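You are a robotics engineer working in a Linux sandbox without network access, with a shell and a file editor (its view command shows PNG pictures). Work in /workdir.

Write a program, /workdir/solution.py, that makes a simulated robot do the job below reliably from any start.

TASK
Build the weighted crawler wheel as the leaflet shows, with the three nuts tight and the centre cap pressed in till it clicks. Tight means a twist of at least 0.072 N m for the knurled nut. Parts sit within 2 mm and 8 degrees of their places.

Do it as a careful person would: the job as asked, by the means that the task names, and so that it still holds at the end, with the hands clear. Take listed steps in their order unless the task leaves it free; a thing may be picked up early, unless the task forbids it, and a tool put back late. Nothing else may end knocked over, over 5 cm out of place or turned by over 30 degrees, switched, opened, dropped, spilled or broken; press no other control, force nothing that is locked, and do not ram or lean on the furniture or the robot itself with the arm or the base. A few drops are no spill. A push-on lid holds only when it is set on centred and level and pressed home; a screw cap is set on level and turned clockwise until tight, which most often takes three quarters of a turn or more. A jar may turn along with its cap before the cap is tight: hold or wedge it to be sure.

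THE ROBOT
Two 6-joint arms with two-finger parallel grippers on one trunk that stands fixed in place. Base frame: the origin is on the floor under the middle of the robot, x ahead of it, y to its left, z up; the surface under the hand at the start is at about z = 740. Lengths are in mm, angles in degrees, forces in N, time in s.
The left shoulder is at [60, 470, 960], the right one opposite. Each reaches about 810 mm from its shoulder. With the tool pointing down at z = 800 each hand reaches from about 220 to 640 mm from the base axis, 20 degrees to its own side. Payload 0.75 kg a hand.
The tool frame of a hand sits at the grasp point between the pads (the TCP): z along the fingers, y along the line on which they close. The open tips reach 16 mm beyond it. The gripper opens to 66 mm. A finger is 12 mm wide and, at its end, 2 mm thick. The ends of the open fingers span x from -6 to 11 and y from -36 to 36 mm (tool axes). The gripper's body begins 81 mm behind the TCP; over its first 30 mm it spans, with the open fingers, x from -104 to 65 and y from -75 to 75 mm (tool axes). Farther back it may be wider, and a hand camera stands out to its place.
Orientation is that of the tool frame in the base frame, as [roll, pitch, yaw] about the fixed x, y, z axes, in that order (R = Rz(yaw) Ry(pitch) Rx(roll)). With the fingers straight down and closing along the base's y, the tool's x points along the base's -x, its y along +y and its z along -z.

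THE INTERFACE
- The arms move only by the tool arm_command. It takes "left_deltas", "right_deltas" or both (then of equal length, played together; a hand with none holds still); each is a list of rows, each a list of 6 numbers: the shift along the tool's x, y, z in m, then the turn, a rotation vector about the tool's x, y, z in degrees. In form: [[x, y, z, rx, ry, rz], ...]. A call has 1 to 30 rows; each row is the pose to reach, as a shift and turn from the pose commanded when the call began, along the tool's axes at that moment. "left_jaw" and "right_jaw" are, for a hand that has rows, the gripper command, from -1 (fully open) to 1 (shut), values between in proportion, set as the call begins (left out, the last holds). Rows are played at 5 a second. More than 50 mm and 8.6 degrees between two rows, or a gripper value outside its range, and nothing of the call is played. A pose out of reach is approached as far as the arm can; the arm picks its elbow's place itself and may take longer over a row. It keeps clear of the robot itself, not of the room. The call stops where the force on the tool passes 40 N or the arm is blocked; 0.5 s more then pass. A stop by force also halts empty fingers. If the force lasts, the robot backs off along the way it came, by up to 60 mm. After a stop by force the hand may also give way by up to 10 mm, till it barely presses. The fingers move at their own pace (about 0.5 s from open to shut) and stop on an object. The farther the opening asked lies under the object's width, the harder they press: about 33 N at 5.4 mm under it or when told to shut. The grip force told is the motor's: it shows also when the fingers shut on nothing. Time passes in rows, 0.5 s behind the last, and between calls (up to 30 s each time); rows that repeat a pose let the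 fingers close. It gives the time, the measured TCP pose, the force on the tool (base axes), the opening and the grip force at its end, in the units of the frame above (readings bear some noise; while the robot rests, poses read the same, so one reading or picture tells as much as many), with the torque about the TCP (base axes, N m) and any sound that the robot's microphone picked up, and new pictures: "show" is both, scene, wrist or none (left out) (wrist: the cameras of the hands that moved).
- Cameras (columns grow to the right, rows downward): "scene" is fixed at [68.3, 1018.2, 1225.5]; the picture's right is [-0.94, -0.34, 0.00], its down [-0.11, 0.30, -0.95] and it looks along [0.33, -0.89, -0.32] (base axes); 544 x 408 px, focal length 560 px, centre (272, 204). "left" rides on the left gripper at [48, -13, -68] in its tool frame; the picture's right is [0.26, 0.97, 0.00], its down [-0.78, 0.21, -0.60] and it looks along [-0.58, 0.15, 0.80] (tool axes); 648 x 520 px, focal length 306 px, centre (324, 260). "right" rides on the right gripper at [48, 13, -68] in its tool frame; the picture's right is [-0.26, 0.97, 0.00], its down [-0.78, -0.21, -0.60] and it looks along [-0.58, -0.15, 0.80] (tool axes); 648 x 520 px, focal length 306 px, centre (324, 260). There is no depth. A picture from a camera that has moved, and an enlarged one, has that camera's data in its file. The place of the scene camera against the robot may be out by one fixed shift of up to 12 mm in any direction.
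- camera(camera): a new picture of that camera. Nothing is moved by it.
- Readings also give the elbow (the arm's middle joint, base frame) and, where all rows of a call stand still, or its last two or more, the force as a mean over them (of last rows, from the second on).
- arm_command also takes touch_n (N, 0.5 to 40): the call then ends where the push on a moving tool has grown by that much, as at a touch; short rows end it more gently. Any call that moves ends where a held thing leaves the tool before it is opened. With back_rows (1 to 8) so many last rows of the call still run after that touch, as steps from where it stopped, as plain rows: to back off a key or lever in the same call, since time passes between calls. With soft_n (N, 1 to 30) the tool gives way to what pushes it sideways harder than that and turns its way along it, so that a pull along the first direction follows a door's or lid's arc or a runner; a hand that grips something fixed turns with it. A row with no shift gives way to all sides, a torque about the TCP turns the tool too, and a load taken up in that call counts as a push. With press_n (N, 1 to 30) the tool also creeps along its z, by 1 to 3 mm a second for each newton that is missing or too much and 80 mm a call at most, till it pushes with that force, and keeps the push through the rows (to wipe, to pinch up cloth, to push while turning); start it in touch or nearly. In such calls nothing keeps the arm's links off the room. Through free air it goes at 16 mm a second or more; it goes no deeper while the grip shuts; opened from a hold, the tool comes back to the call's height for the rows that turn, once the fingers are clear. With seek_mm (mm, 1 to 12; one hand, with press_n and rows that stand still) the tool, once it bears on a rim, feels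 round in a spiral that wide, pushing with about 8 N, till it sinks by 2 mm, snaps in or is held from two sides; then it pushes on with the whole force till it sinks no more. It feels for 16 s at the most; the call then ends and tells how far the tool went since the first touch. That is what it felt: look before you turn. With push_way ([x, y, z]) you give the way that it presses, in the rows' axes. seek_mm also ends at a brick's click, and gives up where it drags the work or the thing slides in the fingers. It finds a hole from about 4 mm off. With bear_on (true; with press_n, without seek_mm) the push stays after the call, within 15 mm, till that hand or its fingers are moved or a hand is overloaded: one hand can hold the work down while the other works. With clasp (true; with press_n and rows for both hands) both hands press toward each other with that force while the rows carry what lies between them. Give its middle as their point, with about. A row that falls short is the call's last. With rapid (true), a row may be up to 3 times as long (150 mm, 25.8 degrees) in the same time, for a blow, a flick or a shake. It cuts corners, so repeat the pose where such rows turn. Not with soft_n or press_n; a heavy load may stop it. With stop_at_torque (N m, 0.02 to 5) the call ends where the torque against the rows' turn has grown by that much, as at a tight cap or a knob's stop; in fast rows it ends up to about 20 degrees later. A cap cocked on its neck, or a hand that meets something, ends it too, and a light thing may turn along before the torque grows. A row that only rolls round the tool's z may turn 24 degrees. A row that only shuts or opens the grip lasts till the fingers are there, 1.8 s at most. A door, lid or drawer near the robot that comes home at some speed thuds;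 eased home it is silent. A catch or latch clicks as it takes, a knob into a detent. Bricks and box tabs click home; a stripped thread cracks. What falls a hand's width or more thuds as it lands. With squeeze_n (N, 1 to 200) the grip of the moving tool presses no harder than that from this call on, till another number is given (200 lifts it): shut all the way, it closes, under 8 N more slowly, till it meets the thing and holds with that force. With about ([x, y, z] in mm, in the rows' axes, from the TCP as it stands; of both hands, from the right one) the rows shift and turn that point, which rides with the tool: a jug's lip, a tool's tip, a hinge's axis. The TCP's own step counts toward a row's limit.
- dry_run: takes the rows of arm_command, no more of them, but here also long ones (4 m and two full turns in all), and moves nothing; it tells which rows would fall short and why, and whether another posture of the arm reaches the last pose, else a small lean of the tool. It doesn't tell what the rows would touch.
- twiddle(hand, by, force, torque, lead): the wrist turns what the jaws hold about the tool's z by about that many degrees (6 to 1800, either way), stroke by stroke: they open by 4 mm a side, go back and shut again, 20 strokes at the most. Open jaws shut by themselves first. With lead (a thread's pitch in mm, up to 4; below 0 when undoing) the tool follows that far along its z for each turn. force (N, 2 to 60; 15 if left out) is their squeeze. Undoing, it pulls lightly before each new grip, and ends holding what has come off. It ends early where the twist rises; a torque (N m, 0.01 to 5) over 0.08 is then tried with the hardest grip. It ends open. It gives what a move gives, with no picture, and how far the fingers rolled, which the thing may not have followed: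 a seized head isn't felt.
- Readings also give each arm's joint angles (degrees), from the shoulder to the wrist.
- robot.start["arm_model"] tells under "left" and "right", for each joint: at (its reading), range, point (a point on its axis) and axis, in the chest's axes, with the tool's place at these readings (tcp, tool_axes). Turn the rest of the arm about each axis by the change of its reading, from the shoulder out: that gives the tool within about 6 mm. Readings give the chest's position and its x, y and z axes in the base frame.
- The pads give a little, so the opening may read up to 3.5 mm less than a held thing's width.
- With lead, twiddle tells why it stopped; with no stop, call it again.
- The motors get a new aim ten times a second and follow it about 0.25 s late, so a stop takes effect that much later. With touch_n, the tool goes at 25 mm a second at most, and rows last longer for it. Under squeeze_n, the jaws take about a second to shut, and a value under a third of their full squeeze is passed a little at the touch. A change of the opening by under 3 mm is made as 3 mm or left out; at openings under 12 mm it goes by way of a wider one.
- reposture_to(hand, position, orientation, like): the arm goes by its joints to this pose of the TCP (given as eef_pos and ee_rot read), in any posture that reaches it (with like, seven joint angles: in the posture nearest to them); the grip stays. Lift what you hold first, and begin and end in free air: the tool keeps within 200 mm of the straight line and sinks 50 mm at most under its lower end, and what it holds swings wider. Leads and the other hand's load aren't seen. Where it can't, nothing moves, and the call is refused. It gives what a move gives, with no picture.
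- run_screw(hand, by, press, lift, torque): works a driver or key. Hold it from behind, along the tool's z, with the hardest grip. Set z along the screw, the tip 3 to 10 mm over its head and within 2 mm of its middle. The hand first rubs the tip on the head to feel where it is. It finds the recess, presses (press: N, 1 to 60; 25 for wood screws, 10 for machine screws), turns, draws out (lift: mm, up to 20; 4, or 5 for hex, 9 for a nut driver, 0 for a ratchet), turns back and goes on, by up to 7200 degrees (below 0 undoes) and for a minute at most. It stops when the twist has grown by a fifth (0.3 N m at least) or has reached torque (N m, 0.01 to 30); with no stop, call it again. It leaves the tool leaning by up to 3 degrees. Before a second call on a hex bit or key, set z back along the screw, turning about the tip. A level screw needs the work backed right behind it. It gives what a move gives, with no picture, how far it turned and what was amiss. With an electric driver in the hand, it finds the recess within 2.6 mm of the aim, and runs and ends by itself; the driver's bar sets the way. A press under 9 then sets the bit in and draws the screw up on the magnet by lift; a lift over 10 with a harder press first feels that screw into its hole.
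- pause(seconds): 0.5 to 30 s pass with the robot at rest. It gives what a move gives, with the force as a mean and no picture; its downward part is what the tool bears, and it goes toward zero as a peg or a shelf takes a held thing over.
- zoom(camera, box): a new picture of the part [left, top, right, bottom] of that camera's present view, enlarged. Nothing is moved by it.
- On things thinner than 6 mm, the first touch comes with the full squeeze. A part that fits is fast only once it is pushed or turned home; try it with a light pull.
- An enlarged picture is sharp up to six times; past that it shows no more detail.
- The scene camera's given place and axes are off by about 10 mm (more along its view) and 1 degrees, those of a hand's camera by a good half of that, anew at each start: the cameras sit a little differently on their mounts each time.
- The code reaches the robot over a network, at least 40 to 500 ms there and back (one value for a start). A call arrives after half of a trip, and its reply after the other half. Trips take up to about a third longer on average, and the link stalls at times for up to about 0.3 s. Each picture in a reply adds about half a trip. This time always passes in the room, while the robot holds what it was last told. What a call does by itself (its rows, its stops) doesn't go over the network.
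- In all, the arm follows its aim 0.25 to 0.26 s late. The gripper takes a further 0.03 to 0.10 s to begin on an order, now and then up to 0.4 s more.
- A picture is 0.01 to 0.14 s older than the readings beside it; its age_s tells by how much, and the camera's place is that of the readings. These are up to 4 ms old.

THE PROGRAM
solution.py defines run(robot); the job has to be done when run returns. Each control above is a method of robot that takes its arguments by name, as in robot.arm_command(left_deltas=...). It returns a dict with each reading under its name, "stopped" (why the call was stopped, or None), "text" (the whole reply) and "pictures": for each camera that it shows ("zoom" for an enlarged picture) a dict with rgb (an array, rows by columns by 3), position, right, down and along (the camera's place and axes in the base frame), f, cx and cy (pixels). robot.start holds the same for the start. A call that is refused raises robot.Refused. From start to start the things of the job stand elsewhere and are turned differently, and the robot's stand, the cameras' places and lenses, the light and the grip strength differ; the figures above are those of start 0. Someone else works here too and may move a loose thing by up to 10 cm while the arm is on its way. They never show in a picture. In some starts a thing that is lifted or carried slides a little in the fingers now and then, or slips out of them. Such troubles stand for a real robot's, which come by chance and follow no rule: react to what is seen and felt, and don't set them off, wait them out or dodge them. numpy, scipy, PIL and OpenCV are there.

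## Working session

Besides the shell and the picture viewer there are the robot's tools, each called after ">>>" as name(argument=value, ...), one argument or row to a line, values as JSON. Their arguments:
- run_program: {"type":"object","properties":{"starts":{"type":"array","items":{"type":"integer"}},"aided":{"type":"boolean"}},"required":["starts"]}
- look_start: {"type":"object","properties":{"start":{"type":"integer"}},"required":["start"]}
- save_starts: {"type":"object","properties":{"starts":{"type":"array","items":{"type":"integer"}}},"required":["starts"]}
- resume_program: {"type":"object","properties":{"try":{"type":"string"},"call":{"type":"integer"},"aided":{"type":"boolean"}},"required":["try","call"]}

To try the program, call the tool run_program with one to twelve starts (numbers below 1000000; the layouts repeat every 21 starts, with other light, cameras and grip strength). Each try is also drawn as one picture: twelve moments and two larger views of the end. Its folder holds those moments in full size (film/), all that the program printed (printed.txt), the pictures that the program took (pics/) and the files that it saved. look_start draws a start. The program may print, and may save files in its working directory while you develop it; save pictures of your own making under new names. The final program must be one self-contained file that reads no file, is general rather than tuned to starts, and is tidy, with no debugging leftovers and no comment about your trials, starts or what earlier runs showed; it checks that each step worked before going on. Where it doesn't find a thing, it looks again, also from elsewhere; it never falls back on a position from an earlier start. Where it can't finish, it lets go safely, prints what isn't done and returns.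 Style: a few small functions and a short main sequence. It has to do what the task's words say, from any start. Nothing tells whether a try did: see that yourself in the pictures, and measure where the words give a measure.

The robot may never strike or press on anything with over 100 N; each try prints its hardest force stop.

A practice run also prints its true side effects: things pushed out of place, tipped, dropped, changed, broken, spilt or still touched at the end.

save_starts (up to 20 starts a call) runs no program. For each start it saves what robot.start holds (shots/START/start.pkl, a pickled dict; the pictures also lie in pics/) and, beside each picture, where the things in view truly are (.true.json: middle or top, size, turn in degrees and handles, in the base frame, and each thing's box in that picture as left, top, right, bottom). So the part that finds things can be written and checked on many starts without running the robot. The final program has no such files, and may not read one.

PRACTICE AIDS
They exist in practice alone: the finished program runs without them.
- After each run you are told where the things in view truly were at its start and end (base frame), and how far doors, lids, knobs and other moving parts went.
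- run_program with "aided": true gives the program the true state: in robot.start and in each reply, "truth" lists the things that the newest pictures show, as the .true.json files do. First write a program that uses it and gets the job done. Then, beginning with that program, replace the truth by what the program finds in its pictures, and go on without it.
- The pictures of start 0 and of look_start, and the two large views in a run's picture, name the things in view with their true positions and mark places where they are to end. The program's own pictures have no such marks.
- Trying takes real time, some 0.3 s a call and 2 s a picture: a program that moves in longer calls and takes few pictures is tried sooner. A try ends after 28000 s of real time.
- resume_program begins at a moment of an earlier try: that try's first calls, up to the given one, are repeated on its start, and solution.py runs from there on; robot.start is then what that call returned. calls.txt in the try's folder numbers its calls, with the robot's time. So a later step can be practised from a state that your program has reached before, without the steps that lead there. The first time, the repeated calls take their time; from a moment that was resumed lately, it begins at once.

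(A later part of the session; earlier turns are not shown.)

```bash
cd /workdir && cat meas.py && cat f2.py && cat an3.py
```

```text
import numpy as np, cv2, pickle, json
from scipy.spatial.transform import Rotation as Rot
from scipy.optimize import least_squares
np.set_printoptions(precision=2, suppress=True, linewidth=160)
def rv(v): return Rot.from_rotvec(np.asarray(v,float), degrees=True).as_matrix()
def loadpic(f):
    p=json.load(open(f[:-4]+'.json')); p={k:np.array(v) if isinstance(v,list) else v for k,v in p.items()}
    p['rgb']=cv2.imread(f)[...,::-1].copy(); return p
def camR(p):
    R=np.array([p['right'],p['down'],p['along']]).T; u,_,v=np.linalg.svd(R); return u@v
def pr(p,X): return X[...,:2]/X[...,2:]*p['f']+[p['cx']-.5,p['cy']-.5]
def circle(r,z,c=(0,0),n=40,a0=0,a1=360):
    a=np.radians(a0+(a1-a0)*(np.arange(n)+.5)/n)
    return np.c_[c[0]+r*np.cos(a),c[1]+r*np.sin(a),np.full(n,z)], np.c_[-np.sin(a),np.cos(a),0*a]
def seg(A,B,n=8):
    A,B=np.array(A,float),np.array(B,float); t=(np.arange(n)+1)/(n+1)
    return A+t[:,None]*(B-A), np.tile((B-A)/np.linalg.norm(B-A),(n,1))
def pol(r,a,z=None): 
    v=[r*np.cos(np.radians(a)),r*np.sin(np.radians(a))]
    return np.array(v if z is None else v+[z])
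def sides(r,z0,z1,eye,c=(0,0),n=10):
    d=eye[:2]-np.array(c); a=np.degrees(np.arctan2(d[1],d[0])); b=np.degrees(np.arccos(r/np.linalg.norm(d)))
    return [seg(np.r_[c+pol(r,a+s*b),z0],np.r_[c+pol(r,a+s*b),z1],n) for s in(1,-1)]
def arc(r,z,eye,c=(0,0),near=True,n=20,shrink=8):
    d=eye[:2]-np.array(c); a=np.degrees(np.arctan2(d[1],d[0])); b=np.degrees(np.arccos(min(1,r/np.linalg.norm(d))))
    return circle(r,z,c,n,a-b+shrink,a+b-shrink) if near else circle(r,z,c,n,a+b+shrink,a+360-b-shrink)
def cat(L): return np.vstack([l[0] for l in L]),np.vstack([l[1] for l in L])
def logimg(p): return cv2.GaussianBlur(np.log(p['rgb'].astype(np.float32)+12),(0,0),0.8)
def search(img,uv,n,span):
    s=np.arange(-span-1,span+1.01,.5)
    m=(uv[:,None]+s[None,:,None]*n[:,None]).astype(np.float32)
    t=np.c_[-n[:,1],n[:,0]].astype(np.float32)
    prof=sum(cv2.remap(img,m[...,0]+k*t[:,:1],m[...,1]+k*t[:,1:],cv2.INTER_LINEAR,borderMode=cv2.BORDER_REPLICATE) for k in(-1.5,0,1.5))/3
    g=np.linalg.norm(prof[:,2:]-prof[:,:-2],axis=2); s=s[1:-1]
    pk=(g[:,1:-1]>=g[:,:-2])&(g[:,1:-1]>g[:,2:])
    i=np.argmax(pk*g[:,1:-1]*np.exp(-.5*(s[1:-1]/span)**2),1)+1; r=np.arange(len(i))
    a,b,c=g[r,i-1],g[r,i],g[r,i+1]
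    return s[i]+.25*(a-c)/np.minimum(a-2*b+c,-1e-6), b*pk[r,i-1]
def fit(pics,poses,model,shape,free,spans=(12,8,5,3,2,2),prior=None):
    """poses: list of (R,t) part->camera"""
    shape=dict(shape); imgs=[logimg(p) for p in pics]
    for span in spans:
        obs=[]
        for p,(R,t),img in zip(pics,poses,imgs):
            eye=-R.T@t; X,T=model(shape,eye); uv=pr(p,X@R.T+t); d=pr(p,(X+.01*T)@R.T+t)-uv
            n=np.c_[d[:,1],-d[:,0]]/np.linalg.norm(d,axis=1)[:,None]
            o,g=search(img,uv,n,span); obs.append((eye,uv+o[:,None]*n,n,np.clip(g/.05,0,1)*(g>.015)))
        def un(x):
            s=dict(shape); s.update({k:shape[k]+v for k,v in zip(free,x[6*len(pics):])})
            return s,[(rv(x[6*i:6*i+3])@R,t+x[6*i+3:6*i+6]) for i,(R,t) in enumerate(poses)]
        def res(x):
            s,ps=un(x); out=[]
            for p,(R,t),(eye,m,n,w) in zip(pics,ps,obs):
                X,_=model(s,eye); out.append(w*((pr(p,X@R.T+t)-m)*n).sum(1))
            out.append(x[6*len(pics):]*.05)
            return np.concatenate(out)
        r=least_squares(res,np.zeros(6*len(pics)+len(free)),loss='cauchy',f_scale=span/5,max_nfev=15)
        shape,poses=un(r.x)
    return poses,shape,np.median(np.abs(r.fun))
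def draw(p,pose,model,shape,up=2):
    R,t=pose; X,_=model(shape,-R.T@t); im=(255*(p['rgb']/255.)**.7).astype(np.uint8)
    im=cv2.resize(im,None,fx=up,fy=up,interpolation=cv2.INTER_CUBIC)
    for u in pr(p,X@R.T+t): cv2.circle(im,tuple(np.round(((u+.5)*up-.5)*16).astype(int)),16,(0,255,0),-1,cv2.LINE_AA,4)
    return im[...,::-1]
def pnp(p,X,uv):
    K=np.array([[p['f'],0,p['cx']-.5],[0,p['f'],p['cy']-.5],[0,0,1]])
    ok,r,t=cv2.solvePnP(np.array(X,float),np.array(uv,float),K,None,flags=cv2.SOLVEPNP_SQPNP)
    return cv2.Rodrigues(r)[0],t.ravel()
def report(p,pose):
    R,t=pose; C=camR(p); Rw=C@R
    print('pos',p['position']+C@t,'up',np.degrees(Rw[:2,2]),'yaw %.1f'%np.degrees(np.arctan2(Rw[1,0],Rw[0,0])))
def tensor(img,blur):
    gx=cv2.Sobel(img,cv2.CV_32F,1,0)/8; gy=cv2.Sobel(img,cv2.CV_32F,0,1)/8
    S=np.dstack([(gx*gx).sum(2),(gx*gy).sum(2),(gy*gy).sum(2)]); m=np.sqrt(S[...,0]+S[...,2])[...,None]
    S=S/(m*m+.03**2)
    return cv2.GaussianBlur(np.dstack([S[...,0]-S[...,2],2*S[...,1]]),(0,0),blur)
def coarse(p,cands,model,shape,rng=50,step=3):
    S=tensor(logimg(p),step*.8); S=np.pad(S,((400,400),(400,400),(0,0))); best=(-9,)
    g=np.arange(-rng,rng+1,step); 
    for R,t in cands:
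        X,T=model(shape,-R.T@t); X=X[::2];T=T[::2]; uv=pr(p,X@R.T+t); d=pr(p,(X+.01*T)@R.T+t)-uv; a=2*np.arctan2(-d[:,0],d[:,1])
        sc=0
        for (u,v),c,s in zip(np.round(uv).astype(int)+400,np.cos(a),np.sin(a)):
            if min(u,v)<rng or u>S.shape[1]-rng-1 or v>S.shape[0]-rng-1: continue
            W=S[v-rng:v+rng+1:step,u-rng:u+rng+1:step]; sc=sc+W[...,0]*c+W[...,1]*s
        j,i=np.unravel_index(np.argmax(sc),sc.shape); 
        if sc[j,i]/len(X)>best[0]: best=(sc[j,i]/len(X),R,t+np.array([g[i],g[j],0])*t[2]/p['f'])
    return best
def barrel(s,eye):
    H=s['H']
    L=[circle(s['R'],H,n=90)]+[circle(s['h'],H,pol(s['rh'],30+60*k),30) for k in range(6)]
    L+=[seg(pol(s['hex']/.866,60*k,H),pol(s['hex']/.866,60*k+60,H)) for k in range(6)]
    for k in range(3):
        c=pol(s['rs'],120*k)
        L+=sides(s['sr'],H+1,H+12,eye,c)+sides(s['tr'],44,48,eye,c,5)+[circle(s['tip'],s['top'],c,16),arc(s['sr'],H,eye,c,n=6)]
    return cat(L)
SB=dict(H=25.7,R=27.5,h=6.04,rh=17.65,hex=6.48,rs=23.2,sr=1.8,tr=2.03,tip=1.09,top=51)
def Rz(a): return rv([0,0,a])
from meas import *
G=pickle.load(open('fingerpics.pkl','rb'))
MR={'left':rv([-31.16,-24.,72.41]),'right':rv([-25.7,-33.39,100.78])}; MT={'left':np.array([47.5,-12.6,-67.4]),'right':np.array([47.5,12.6,-67.4])}
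S=np.array([7,0.5,18, -3,0.5,18, 7,2,18,   14,14,-20,  -10,0.5,-20, 14,0.5,-20.])
def model(S,op,eye):
    T2,T3,T1,B1,B3,B2=S.reshape(6,3); L=[]
    for s in(-1,1):
        m=lambda P:np.array([P[0],s*(op/2+P[1]),P[2]])
        L.append(seg(m(T1),m(B1),20))
        if s*eye[1]<op/2-3: L+=[seg(m(T2),m(T3),8),seg(m(T3),m(B3),20)]
        elif s*eye[1]>op/2+2: L+=[seg(m(T2),m(B2),20)]
    return cat(L)
def allres(S,m,side,pics,obs):
    R=rv(m[3:])@MR[side]; c=MT[side]+m[:3]; o=[]
    for p,(eye,q,n,w) in zip(pics,obs):
        X,_=model(S,p['open'],eye); o.append(w*((pr(p,(X-c)@R)-q)*n).sum(1))
    return np.concatenate(o)
def observe(S,m,side,pics,span):
    R=rv(m[3:])@MR[side]; c=MT[side]+m[:3]; obs=[]
    for p in pics:
        if 'img' not in p: p['img']=logimg(p)
        X,T=model(S,p['open'],c); uv=pr(p,(X-c)@R); d=pr(p,(X+.01*T-c)@R)-uv; n=np.c_[d[:,1],-d[:,0]]/np.linalg.norm(d,axis=1)[:,None]
        o,g=search(p['img'],uv,n,span); ins=(uv>3).all(1)&(uv<[644,516]).all(1)
        obs.append((c,uv+o[:,None]*n,n,np.clip(g/.3,0,1)*ins))
    return obs
ms=np.zeros((len(G),6)); 
free=[0,1,2,3,4,5,7,9,10,12,13,15,16]
def setS(x): 
    s=S.copy(); s[free]+=x; s[6]=s[0]; s[8]=s[2]; return s
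for span,shape in[(40,0),(30,0),(25,1),(15,1),(8,1),(5,1),(3,1),(2,1)]:
    use=[g[2][::2] if span>10 else g[2] for g in G]
    obs=[observe(S,m,g[1],u,span) for m,g,u in zip(ms,G,use)]
    for k in range(2):
        for i,g in enumerate(G):
            ms[i]=least_squares(lambda m:np.r_[allres(S,m,g[1],use[i],obs[i]),m*[.01,.01,.01,.5,.5,.5]],ms[i],loss='cauchy',f_scale=span/4,max_nfev=10).x
        if not shape: break
        # gauss-newton over everything
        def full(x):
            s=setS(x[:len(free)]); M=ms+x[len(free):].reshape(-1,6)
            return [allres(s,M[i],g[1],use[i],obs[i]) for i,g in enumerate(G)]
        nf=len(free); r0=full(np.zeros(nf+ms.size)); J=np.zeros((sum(map(len,r0)),nf+ms.size)); off=np.cumsum([0]+[len(r) for r in r0]); r=np.concatenate(r0)
        for j in range(nf): x=np.zeros(nf+ms.size); x[j]=1e-3; J[:,j]=(np.concatenate(full(x))-r)/1e-3
        for j in range(6):
            x=np.zeros(nf+ms.size); x[nf+j::6]=1e-3; dr=(np.concatenate(full(x))-r)/1e-3
            for i in range(len(G)): J[off[i]:off[i+1],nf+6*i+j]=dr[off[i]:off[i+1]]
        w=1/(1+(r/(span/4))**2); pri=np.r_[np.full(nf,.01),np.tile([.1,.1,.1,1,1,1],len(G))]**2
        x=-np.linalg.solve(J.T@(J*w[:,None])+np.diag(pri),J.T@(w*r)+pri*np.r_[np.zeros(nf),ms.ravel()])
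        S=setS(x[:nf]); ms+=x[nf:].reshape(-1,6)
    print(span,S.reshape(6,3).ravel())
for i,g in enumerate(G): print(g[0],g[1][0],ms[i],'%.2f'%np.median(np.abs(allres(S,ms[i],g[1],use[i],obs[i]))))
pickle.dump((S,ms),open('fingerfit.pkl','wb'))
ims=[]
for i,k in[(0,1),(0,5),(9,3),(9,5)]:
    g=G[i]; p=g[2][k]; R=rv(ms[i][3:])@MR[g[1]]; c=MT[g[1]]+ms[i][:3]
    ims.append(draw(p,(R.T,-R.T@c),lambda s,e:model(S,p['open'],e),0,1))
cv2.imwrite('v/a.png',np.vstack([np.hstack(ims[:2]),np.hstack(ims[2:])]))
import sys,glob
exec(open('lib0.py').read().split('_out=open')[0])
from scipy.optimize import least_squares
obs=pickle.load(open('barrelobs.pkl','rb'))
def nominal(side):
    Ms=[];ts=[]
    for s in range(21):
        st=pickle.load(open(f'shots/{s}/start.pkl','rb')); p=st['pictures'][side]; R=rot(st[side+'_ee_rot'])
        Ms.append(R.T@np.array([p['right'],p['down'],p['along']]).T); ts.append(R.T@(p['position']-np.array(st[side+'_eef_pos'])))
    r=Rot.from_matrix(Ms); print(side,np.mean(ts,0),np.std(ts,0),r.mean().as_rotvec(degrees=True),(r*r.mean().inv()).magnitude().max()*57.3)
    return r.mean().as_matrix(),np.mean(ts,0)
M={s:nominal(s) for s in('left','right')}
def grav(side,a):
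    def h(a):
        B=Rz(a[0]); F=B@Ry(a[1]+a[2]); R=F@Rz(a[3])@Ry(a[4]); e=B@Ry(a[1])@[59.55,0,300]; w=e+F@[0,0,300]
        return np.array([e[2]*1.1+w[2]*.7+(w+R@[0,0,100])[2]*1.0])
    return np.array([-(h(a+.01*np.eye(6)[j])-h(a))[0]/np.radians(.01) for j in range(6)])/1000*9.81
groups={}
for o in obs:
    if o['score']>.25: groups.setdefault((o['d'][-2:],o['side']),[]).append(o)
for (d,side),G in groups.items():
    Mr,Mt=M[side]
    for o in G:
        C,cp=o['cam']; R=C@Mr.T; o['a']=ik(side,cp-R@Mt,R); o['g']=grav(side,o['a'])
    B=G[0]['B']
    def res(x,raw=False):
        out=[]
        for o in G:
            p,R=fk(side,o['a']+x[6:12]+np.r_[0,x[12],x[13],x[14],x[14],0]*o['g']/[1,10,5,1,1,1])
            C=R@rv(x[3:6])@Mr; cp=p+R@(Mt+x[:3])
            Rb,tb=o['pose']; top=(tb+Rb[:,2]*25)*(1+x[15]/100)
            e=top-C.T@(np.r_[B['centre'][:2],765]-cp); u=top/np.linalg.norm(top); e=e-u*(u@e)*.8
            w=Rot.from_matrix(C@Rb@Rz(-(B['yaw']-30+x[16]))).as_rotvec(degrees=True)
            out+=[*(e/.3),*(w/.15)]
        if raw: return np.array(out).reshape(-1,6)*[.3,.3,.3,.15,.15,.15]
        return np.r_[out,x/np.array([4,4,4,.5,.5,.5,2,2,2,2,2,2,1,1,1,1,.4])]
    r=least_squares(res,np.zeros(17)); x=r.x
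    print(d,side[0],'m',x[:3].round(1),x[3:6].round(1),'off',x[6:12].round(1),'flex',x[12:15].round(1),'sc %.1f'%x[15],'rms',res(x,True).std(0))
```

View /workdir/start0/pics/000_scene.png

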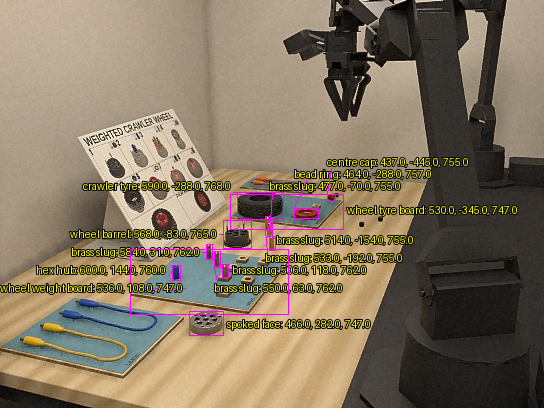

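```bash
cd /workdir && cat mont.py tab.py && python3 tab.py | head -80; ls runs runs/005_start0/pics | head -120; cat t1.py
```

```text
import sys
from PIL import Image, ImageDraw
out,cols,scale=sys.argv[1],int(sys.argv[2]),float(sys.argv[3])
fs=sys.argv[4:]
W,H=int(648*scale),int(520*scale)
m=Image.new('RGB',(W*cols,H*((len(fs)+cols-1)//cols)))
for i,f in enumerate(fs):
    x=Image.open(f).convert('RGB'); x.thumbnail((W,H),Image.LANCZOS)
    ImageDraw.Draw(x).text((3,3),f.split('/')[-1][:-4],fill=(255,0,255))
    m.paste(x,(W*(i%cols),H*(i//cols)))
m.save(out)
import json,glob,pickle
for s in range(6,21):
    th={}
    for c in ['scene','left','right']:
        for t in json.load(open(f'shots/{s}/pics/000_{c}.true.json'))['things']:
            th[(t['name'],tuple(t['centre']))]=t
    st=pickle.load(open(f'shots/{s}/start.pkl','rb'))
    print('---',s,st['left_eef_pos'],st['right_eef_pos'],st['chest position'],[ (c,round(p['f'],1)) for c,p in st['pictures'].items()], st['pictures']['scene']['position'])
    d={}
    for (n,c),t in th.items():
        d.setdefault(n,[]).append(f"({c[0]:.0f},{c[1]:.0f},{c[2]:.0f} y{t.get('yaw',999):.0f}"+(f" T{t['tilt']}" if t.get('tilt') else '')+")")
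    for n in d: print('   ',n,' '.join(d[n]))
--- 6 [344.9, 71.9, 1036.0] [467.4, -362.3, 1011.0] [0.0, -0.0, 959.9] [('scene', 560.5), ('right', 306.3), ('left', 306.3)] [1.2000e+00 9.9760e+02 1.3563e+03]
    wheel barrel (519,-8,765 y-86)
    brass slug (505,226,762 y-91) (579,158,762 y10) (624,-62,755 y-119) (479,47,755 y-82) (668,-61,755 y-173) (352,88,755 y-92)
    hex hub (579,31,753 y-19)
    spoked face (553,279,754 y158)
    crawler tyre (574,-226,768 y-90)
    bead ring (460,-196,757 y-90)
    knurled nut (455,-68,745 y119) (465,-399,745 y121)
    centre cap (608,-358,755 y-49 T90)
    wheel tyre board (528,-251,747 y-90)
    orange phase lead (603,-459,750 y999)
--- 7 [326.6, 133.3, 1028.8] [401.9, -233.8, 1007.9] [-0.1, -0.0, 959.9] [('scene', 560.5), ('right', 306.3), ('left', 306.3)] [ -47.4  939.7 1226.8]
    wheel barrel (558,-36,765 y-77)
    brass slug (498,229,762 y-90) (643,105,762 y5) (487,71,755 y-129) (434,108,762 y44) (456,34,755 y-35) (475,259,762 y78)
    hex hub (619,-57,753 y180)
    spoked face (358,134,747 y146)
    crawler tyre (554,-199,768 y-90)
    bead ring (440,-169,757 y-90)
    knurled nut (457,-437,752 y-147) (462,-283,752 y71) (415,-307,752 y1)
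    centre cap (479,-79,748 y-28 T90)
    wheel tyre board (508,-224,747 y-90)
--- 8 [334.6, 112.2, 1013.9] [329.6, -125.4, 1057.1] [0.0, 0.1, 960.1] [('scene', 532.9), ('right', 306.3), ('left', 306.3)] [ 209.2  805.1 1115.4]
    wheel barrel (543,-44,765 y-107)
    brass slug (501,214,762 y-90) (436,25,755 y-40) (451,339,745 y1 T90) (607,-67,755 y-110) (646,133,762 y-26) (428,189,762 y-125)
    hex hub (604,288,760 y-41)
    spoked face (412,106,752 y-146 T11)
    crawler tyre (577,-312,768 y0)
    bead ring (435,-189,757 y-89)
    knurled nut (455,-249,752 y91) (388,-249,752 y82) (426,-55,745 y-22)
    centre cap (386,38,748 y-22 T90)
    wheel weight board (531,204,747 y-90)
--- 9 [345.3, 69.7, 994.6] [356.0, -217.6, 986.5] [-0.0, 0.2, 959.9] [('scene', 560.5), ('right', 306.3), ('left', 306.3)] [  95.1  600.4 1173.8]
    wheel barrel (532,-68,765 y-89)
    brass slug (504,158,762 y-88) (648,-139,755 y141) (609,79,762 y155) (386,-52,755 y-137) (463,-124,755 y-37) (504,-133,755 y117)
    hex hub (527,261,760 y173)
    spoked face (586,19,751 y120 T10)
    crawler tyre (566,-295,768 y-92)
    bead ring (453,-261,757 y-92)
    knurled nut (494,-481,752 y-84) (501,-211,752 y-65) (394,-88,745 y-108)
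    centre cap (606,-160,748 y-168 T90)
    wheel tyre board (519,-319,747 y-92)
--- 10 [267.2, 110.8, 1077.3] [324.4, -138.1, 1013.8] [0.0, -0.2, 960.1] [('scene', 537.9), ('right', 306.3), ('left', 306.3)] [  23.3  730.9 1237.9]
    wheel barrel (553,1,765 y-70)
    brass slug (498,229,762 y-90) (529,295,762 y-154) (436,382,755 y-153) (557,117,762 y171) (516,-104,755 y175) (451,301,762 y-70)
    hex hub (370,132,753 y-16)
    spoked face (385,228,751 y-122 T8)
    crawler tyre (574,-226,768 y-90)
    bead ring (460,-196,757 y-90)
    knurled nut (742,-277,745 y122) (374,-408,745 y-59) (557,-78,745 y-142)
    centre cap (620,-378,748 y31 T90)
    wheel tyre board (528,-251,747 y-90)
--- 11 [372.3, 187.7, 987.1] [375.8, -181.1, 1011.4] [-0.1, 0.1, 960.0] [('scene', 560.5), ('right', 306.3), ('left', 306.3)] [ 138.1  721.1 1150.3]
    wheel barrel (562,-7,765 y-69)
    brass slug (498,229,762 y-90) (601,266,762 y-53) (408,-96,755 y123) (453,-85,755 y-67) (421,146,762 y149) (577,235,762 y-101)
    hex hub (466,67,753 y2)
    spoked face (582,158,754 y-111)
    crawler tyre (595,-142,768 y-9)
    bead ring (460,-196,757 y-90)
    knurled nut (268,-271,745 y16) (366,-86,745 y-124) (588,-290,752 y107)
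    centre cap (641,-290,755 y56 T90)
    wheel weight board (528,219,747 y-90)
--- 12 [357.5, 214.9, 1047.4] [338.6, -96.7, 1004.2] [-0.0, 0.0, 959.8] [('scene', 537.8), ('right', 306.3), ('left', 306.3)] [  37.8  714.8 1273.7]
    wheel barrel (534,-27,765 y-106)
    brass slug (498,229,762 y-90) (412,277,762 y8) (298,281,755 y25) (695,273,755 y-178) (584,53,755 y155) (317,193,755 y-71)
    hex hub (518,303,760 y9)
    spoked face (616,313,754 y65)
    crawler tyre (391,0,761 y-88)
    bead ring (462,-188,757 y-89)
    knurled nut (557,-145,752 y-43) (509,-319,752 y-176) (423,-418,745 y110)
    centre cap (377,-290,748 y59 T90)
    wheel weight board (528,219,747 y-90)
--- 13 [337.1, 103.8, 1043.6] [330.4, -255.0, 1069.0] [0.1, 0.1, 960.1] [('scene', 544.0), ('right', 306.3), ('left', 306.3)] [ 253.   817.5 1172.3]
    wheel barrel (543,-44,765 y-77)
    brass slug (508,219,762 y-91) (530,26,755 y-67) (365,50,755 y-43) (475,39,755 y38) (584,283,762 y-179) (398,189,745 y88 T90)
    hex hub (402,306,746 y85 T90)
    spoked face (615,129,754 y158)
    crawler tyre (664,-351,767 y-87 T8)
    bead ring (460,-196,757 y-90)
    knurled nut (395,-221,746 y-90 T90) (496,-298,752 y173) (566,-351,752 y153)
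    centre cap (618,-110,748 y-136 T90)
runs:
002_start1
004_start0
005_start0
006_start0
007_start1
008_start1
008_start8
009_start1
010_start21
010_start22
010_start23
010_start24
010_start25
010_start26
010_start27
010_start28

runs/005_start0/pics:
000_left.json
000_left.png
000_right.json
000_right.png
000_scene.json
000_scene.png
005_left.json
005_left.png
006_zoom.json
006_zoom.png
010_left.json
010_left.png
011_zoom.json
011_zoom.png
015_left.json
015_left.png
016_zoom.json
016_zoom.png
017_zoom.json
017_zoom.png
022_right.json
022_right.png
023_zoom.json
023_zoom.png
027_right.json
027_right.png
028_zoom.json
028_zoom.png
032_right.json
032_right.png
033_zoom.json
033_zoom.png
037_right.json
037_right.png
038_zoom.json
038_zoom.png
041_right.json
041_right.png
043_right.json
043_right.png
046_right.json
046_right.png
LO=np.array([-175,-100,36,-170,-100,-170]); HI=np.array([175,69,170,170,122,170])
def jmove(A,a,speed=1,**kw):
    a=np.array(a,float); p0,R0=fk(A.side,A.c); p1,R1=fk(A.side,a)
    n=2
    while True:
        t=np.arange(n+1)/n; seq=[A.c+(a-A.c)*x for x in t]; P=[fk(A.side,x) for x in seq]
        if max(np.linalg.norm(P[i+1][0]-P[i][0]) for i in range(n))<45*speed and max(Rot.from_matrix(P[i+1][1]@P[i][1].T).magnitude() for i in range(n))<np.radians(8.2*speed): break
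        n+=1
    seq=seq[1:]+[a]
    for i in range(0,len(seq),30): A.go(seq[i:i+30],**kw)
def run(robot):
    robot=Log(robot); rng=np.random.default_rng(int(abs(robot.start['left_eef_pos'][0])*10))
    arms={s:JArm(robot,s) for s in('left','right')}
    B=np.array(things(robot.start,'wheel barrel')[0]['centre'])
    def pose(side,az,r,z,tilt=0,spin=0):
        sg=-1 if side=='left' else 1
        p=shoulder(side)+Rz(sg*az)@[r,0,0]; p[2]=z
        return p,radial(side,p,tilt,spin*sg)
    mount={}
    for s,A in arms.items():
        p=robot.start['pictures'][s]; mount[s]=(A.R.T@(p['position']-A.p),A.R.T@np.array([p['right'],p['down'],p['along']]).T)
        A.home(*pose(s,0,330,1000))
    for s,A in arms.items():
        robot.phase='finger'
        jmove(A,ik(s,*pose(s,35,330,900)))
        for j in(-1,-0.2,0.55):
            A.go([A.c]*3,jaw=j); A.pic()['phase']='finger'; A.zoom((324,230),2)['phase']='finger'
        A.go([A.c],jaw=-1)
        for az,r in[(0,300),(28,300),(55,330),(58,500),(38,480),(15,480)]:
            jmove(A,ik(s,*pose(s,az,r,980))); A.pic()['phase']='survey'
        other=[t for t in things(robot.start,'bead ring' if s=='right' else 'spoked face')]
        for T,size,cnt,ph in[(B,75,8,'barrel')]+[(np.array(t['centre']),75,3,t['name']) for t in other]:
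            got=[]
            for it in range(40000):
                p,R=pose(s,rng.uniform(0,65),rng.uniform(330,660),rng.uniform(860,960),0,0)
                R=rv([*rng.normal(0,18,2),0])@R@Rz(rng.uniform(-110,110))
                c=mount[s][1].T@(R.T@(T-p)-mount[s][0]); u=c[:2]/c[2]*306+[324,260]
                if not(c[2]>0 and 270<u[0]<380 and 90<u[1]<300 and c[2]<330 and p[0]<600 and R[2,2]<-.8): continue
                d=T-p
                if np.hypot(*d[:2])>-1.3*d[2]+60: continue
                with np.errstate(all='ignore'):
                    try: a=ik(s,p,R)
                    except Exception: continue
                if np.all(a>LO) and np.all(a<HI) and a[4]>20: got.append((a,u,c[2]))
                if len(got)==cnt: break
            for a,u,dist in sorted(got,key=lambda g:g[0][5]):
                jmove(A,a); A.zoom(u,min(5,520/(306*size/dist*1.5+50)))['phase']=ph
        for az,r,z,t in[(55,540,860,0),(20,350,860,0),(30,680,860,35)]:
            a=ik(s,*pose(s,az,r,z,t)); sg=np.array([1,-1,1,1,-1,1])
            jmove(A,a+3*sg)
            for k in(1,-1,1): A.go([a+sg*k*(x) for x in(2,1,0,-1,-2,-3,-3)]); A.r['probe']=-k*sg
        jmove(A,ik(s,*pose(s,0,330,1000)))
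    robot.save()Exception ignored on flushing sys.stdout:
BrokenPipeError: [Errno 32] Broken pipe
```

```bash
cd /workdir && cat shots/0/pics/*scene.true.json | head -c 5000
```

```text
{"time_s": 0.0, "things": [{"name": "wheel barrel", "centre": [568.0, -83.0, 765.0], "size": [64.0, 64.0, 51.0], "yaw": -81.0, "tilt": 0, "foot_top_z": [740.0, 791.0], "box": [223, 220, 251, 248]}, {"name": "brass slug", "centre": [506.0, 118.0, 762.0], "size": [11.0, 11.0, 31.0], "yaw": -89.0, "tilt": 0, "foot_top_z": [747.0, 778.0], "box": [222, 264, 228, 277]}, {"name": "brass slug", "centre": [533.0, -192.0, 755.0], "size": [11.0, 11.0, 31.0], "yaw": 91.0, "tilt": 0, "foot_top_z": [740.0, 771.0], "box": [265, 216, 270, 230]}, {"name": "brass slug", "centre": [550.0, 63.0, 762.0], "size": [11.0, 11.0, 31.0], "yaw": 147.0, "tilt": 0, "foot_top_z": [747.0, 778.0], "box": [214, 251, 220, 267]}, {"name": "brass slug", "centre": [514.0, -154.0, 755.0], "size": [11.0, 11.0, 31.0], "yaw": 52.0, "tilt": 0, "foot_top_z": [740.0, 771.0], "box": [267, 222, 272, 236]}, {"name": "brass slug", "centre": [584.0, 31.0, 762.0], "size": [11.0, 11.0, 31.0], "yaw": 30.0, "tilt": 0, "foot_top_z": [747.0, 778.0], "box": [206, 244, 212, 259]}, {"name": "brass slug", "centre": [477.0, -70.0, 755.0], "size": [11.0, 11.0, 31.0], "yaw": -99.0, "tilt": 0, "foot_top_z": [740.0, 771.0], "box": [269, 236, 275, 250]}, {"name": "hex hub", "centre": [600.0, 144.0, 760.0], "size": [12.0, 14.0, 26.0], "yaw": 173.0, "tilt": 0, "foot_top_z": [747.0, 773.0], "box": [172, 265, 180, 280]}, {"name": "spoked face", "centre": [466.0, 282.0, 747.0], "size": [55.0, 55.0, 14.0], "yaw": -108.0, "tilt": 0, "foot_top_z": [740.0, 754.0], "box": [189, 311, 223, 335]}, {"name": "crawler tyre", "centre": [590.0, -288.0, 768.0], "size":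 [120.0, 120.0, 42.0], "yaw": -86.0, "tilt": 0, "foot_top_z": [747.0, 789.0], "box": [237, 192, 283, 219]}, {"name": "bead ring", "centre": [464.0, -288.0, 757.0], "size": [62.0, 62.0, 6.0], "yaw": -92.0, "tilt": 0, "foot_top_z": [754.0, 760.0], "box": [294, 208, 318, 218]}, {"name": "knurled nut", "centre": [436.0, -503.0, 745.0], "size": [13.0, 13.0, 11.0], "yaw": 152.0, "tilt": 0, "foot_top_z": [740.0, 751.0]}, {"name": "knurled nut", "centre": [316.0, -277.0, 745.0], "size": [13.0, 13.0, 11.0], "yaw": 169.0, "tilt": 0, "foot_top_z": [740.0, 751.0]}, {"name": "centre cap", "centre": [437.0, -445.0, 755.0], "size": [16.0, 16.0, 22.0], "yaw": 78.0, "tilt": 90, "foot_top_z": [747.0, 763.0], "box": [327, 194, 335, 201]}, {"name": "wheel tyre board", "centre": [530.0, -345.0, 747.0], "size": [230.0, 240.0, 15.0], "yaw": -92.0, "tilt": 0, "foot_top_z": [740.0, 755.0], "box": [230, 194, 343, 229]}, {"name": "wheel weight board", "centre": [536.0, 108.0, 747.0], "size": [230.0, 240.0, 15.0], "yaw": -89.0, "tilt": 0, "foot_top_z": [740.0, 755.0], "box": [130, 249, 288, 314]}]}
```

```bash
cd /workdir && P=runs/005_start0/pics; python3 mont.py v/a.png 3 0.8 $P/006_zoom.png $P/011_zoom.png $P/016_zoom.png $P/023_zoom.png $P/028_zoom.png $P/033_zoom.png $P/038_zoom.png $P/017_zoom.png $P/046_right.png; ls runs/004_start0/pics runs/006_start0/pics | grep png | tr '\n' ' '
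```

```text
000_left.png 000_right.png 000_scene.png 001_zoom.png 002_zoom.png 003_zoom.png 004_zoom.png 005_zoom.png 006_zoom.png 007_zoom.png 008_zoom.png 010_zoom.png 011_zoom.png 012_zoom.png 013_zoom.png 000_left.png 000_right.png 000_scene.png 003_zoom.png 007_zoom.png 011_zoom.png 016_right.png 017_zoom.png 022_right.png 023_zoom.png 028_right.png 029_zoom.png 034_right.png 035_zoom.png 040_right.png 041_zoom.png 
```

View /workdir/v/a.png

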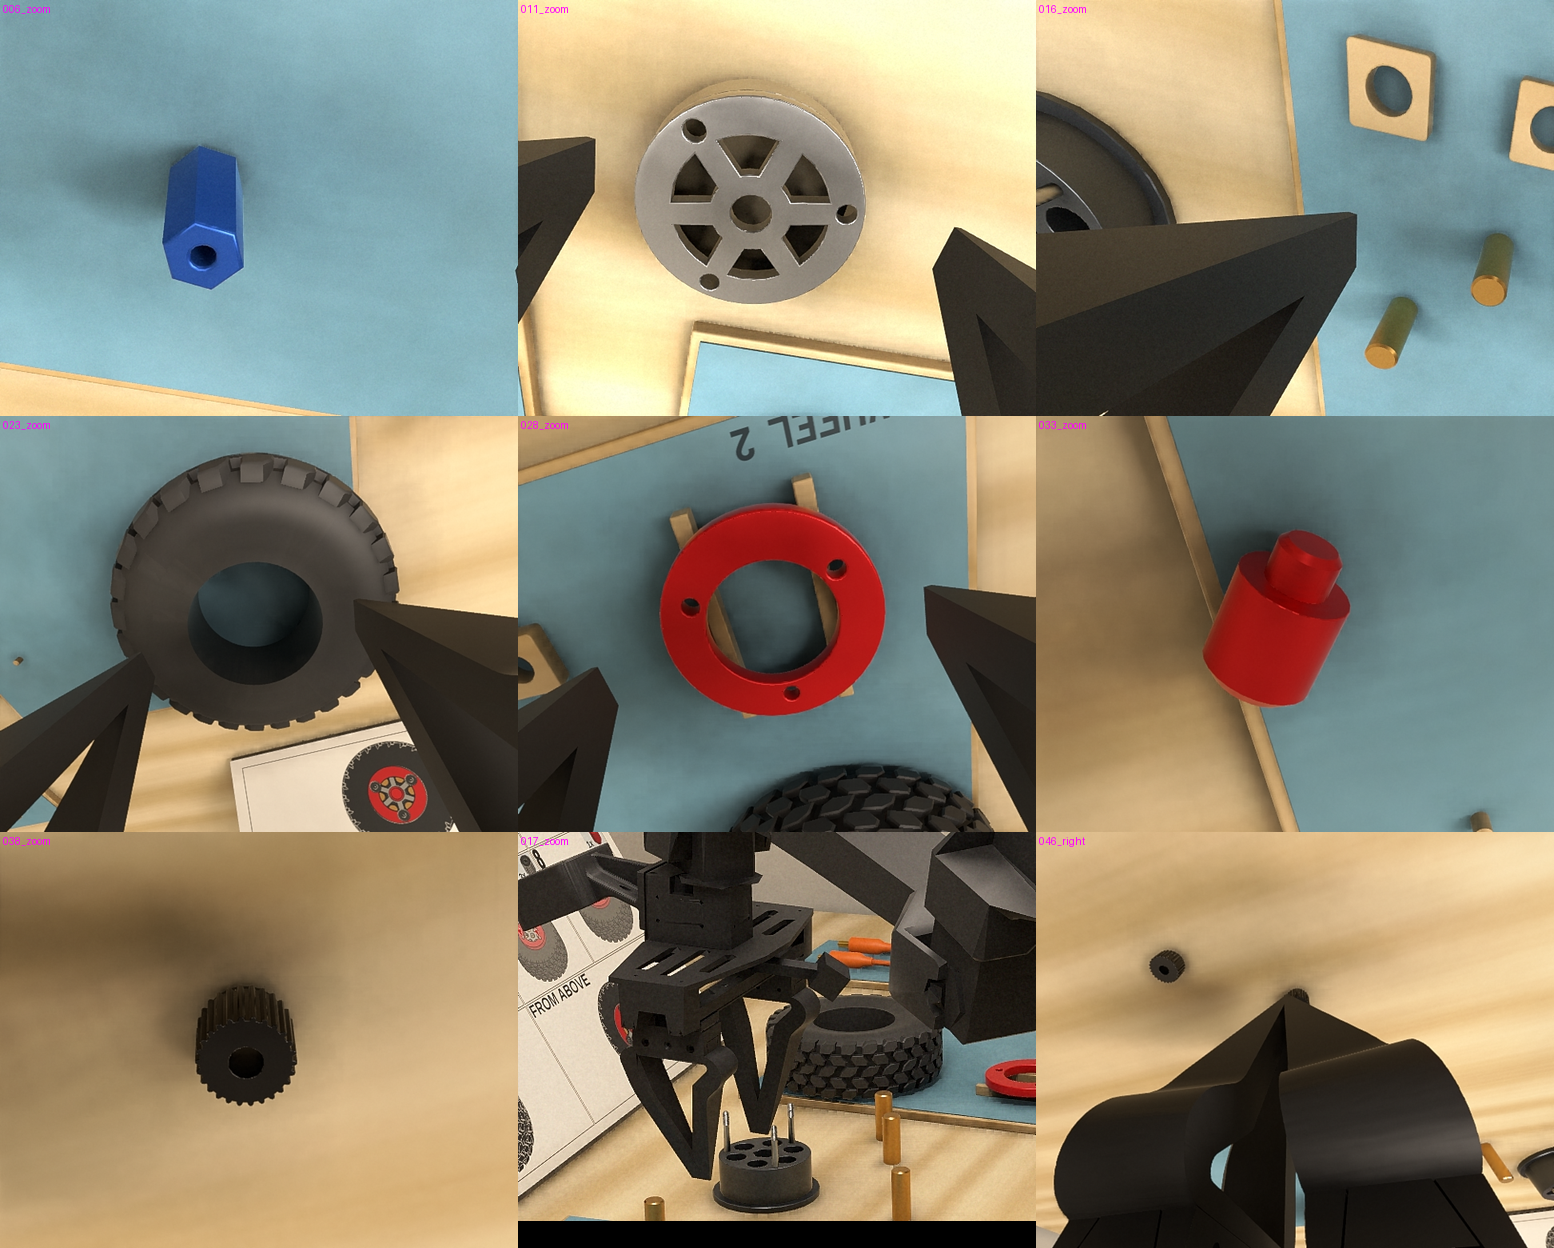

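```bash
cd /workdir && P=runs/004_start0/pics; python3 mont.py v/a.png 3 0.8 $P/001_zoom.png $P/002_zoom.png $P/003_zoom.png $P/004_zoom.png $P/005_zoom.png $P/006_zoom.png $P/007_zoom.png $P/008_zoom.png $P/010_zoom.png;  P=runs/006_start0/pics; python3 mont.py v/b.png 3 0.8 $P/003_zoom.png $P/007_zoom.png $P/011_zoom.png $P/017_zoom.png $P/023_zoom.png $P/029_zoom.png
```

```text
(no output)
```

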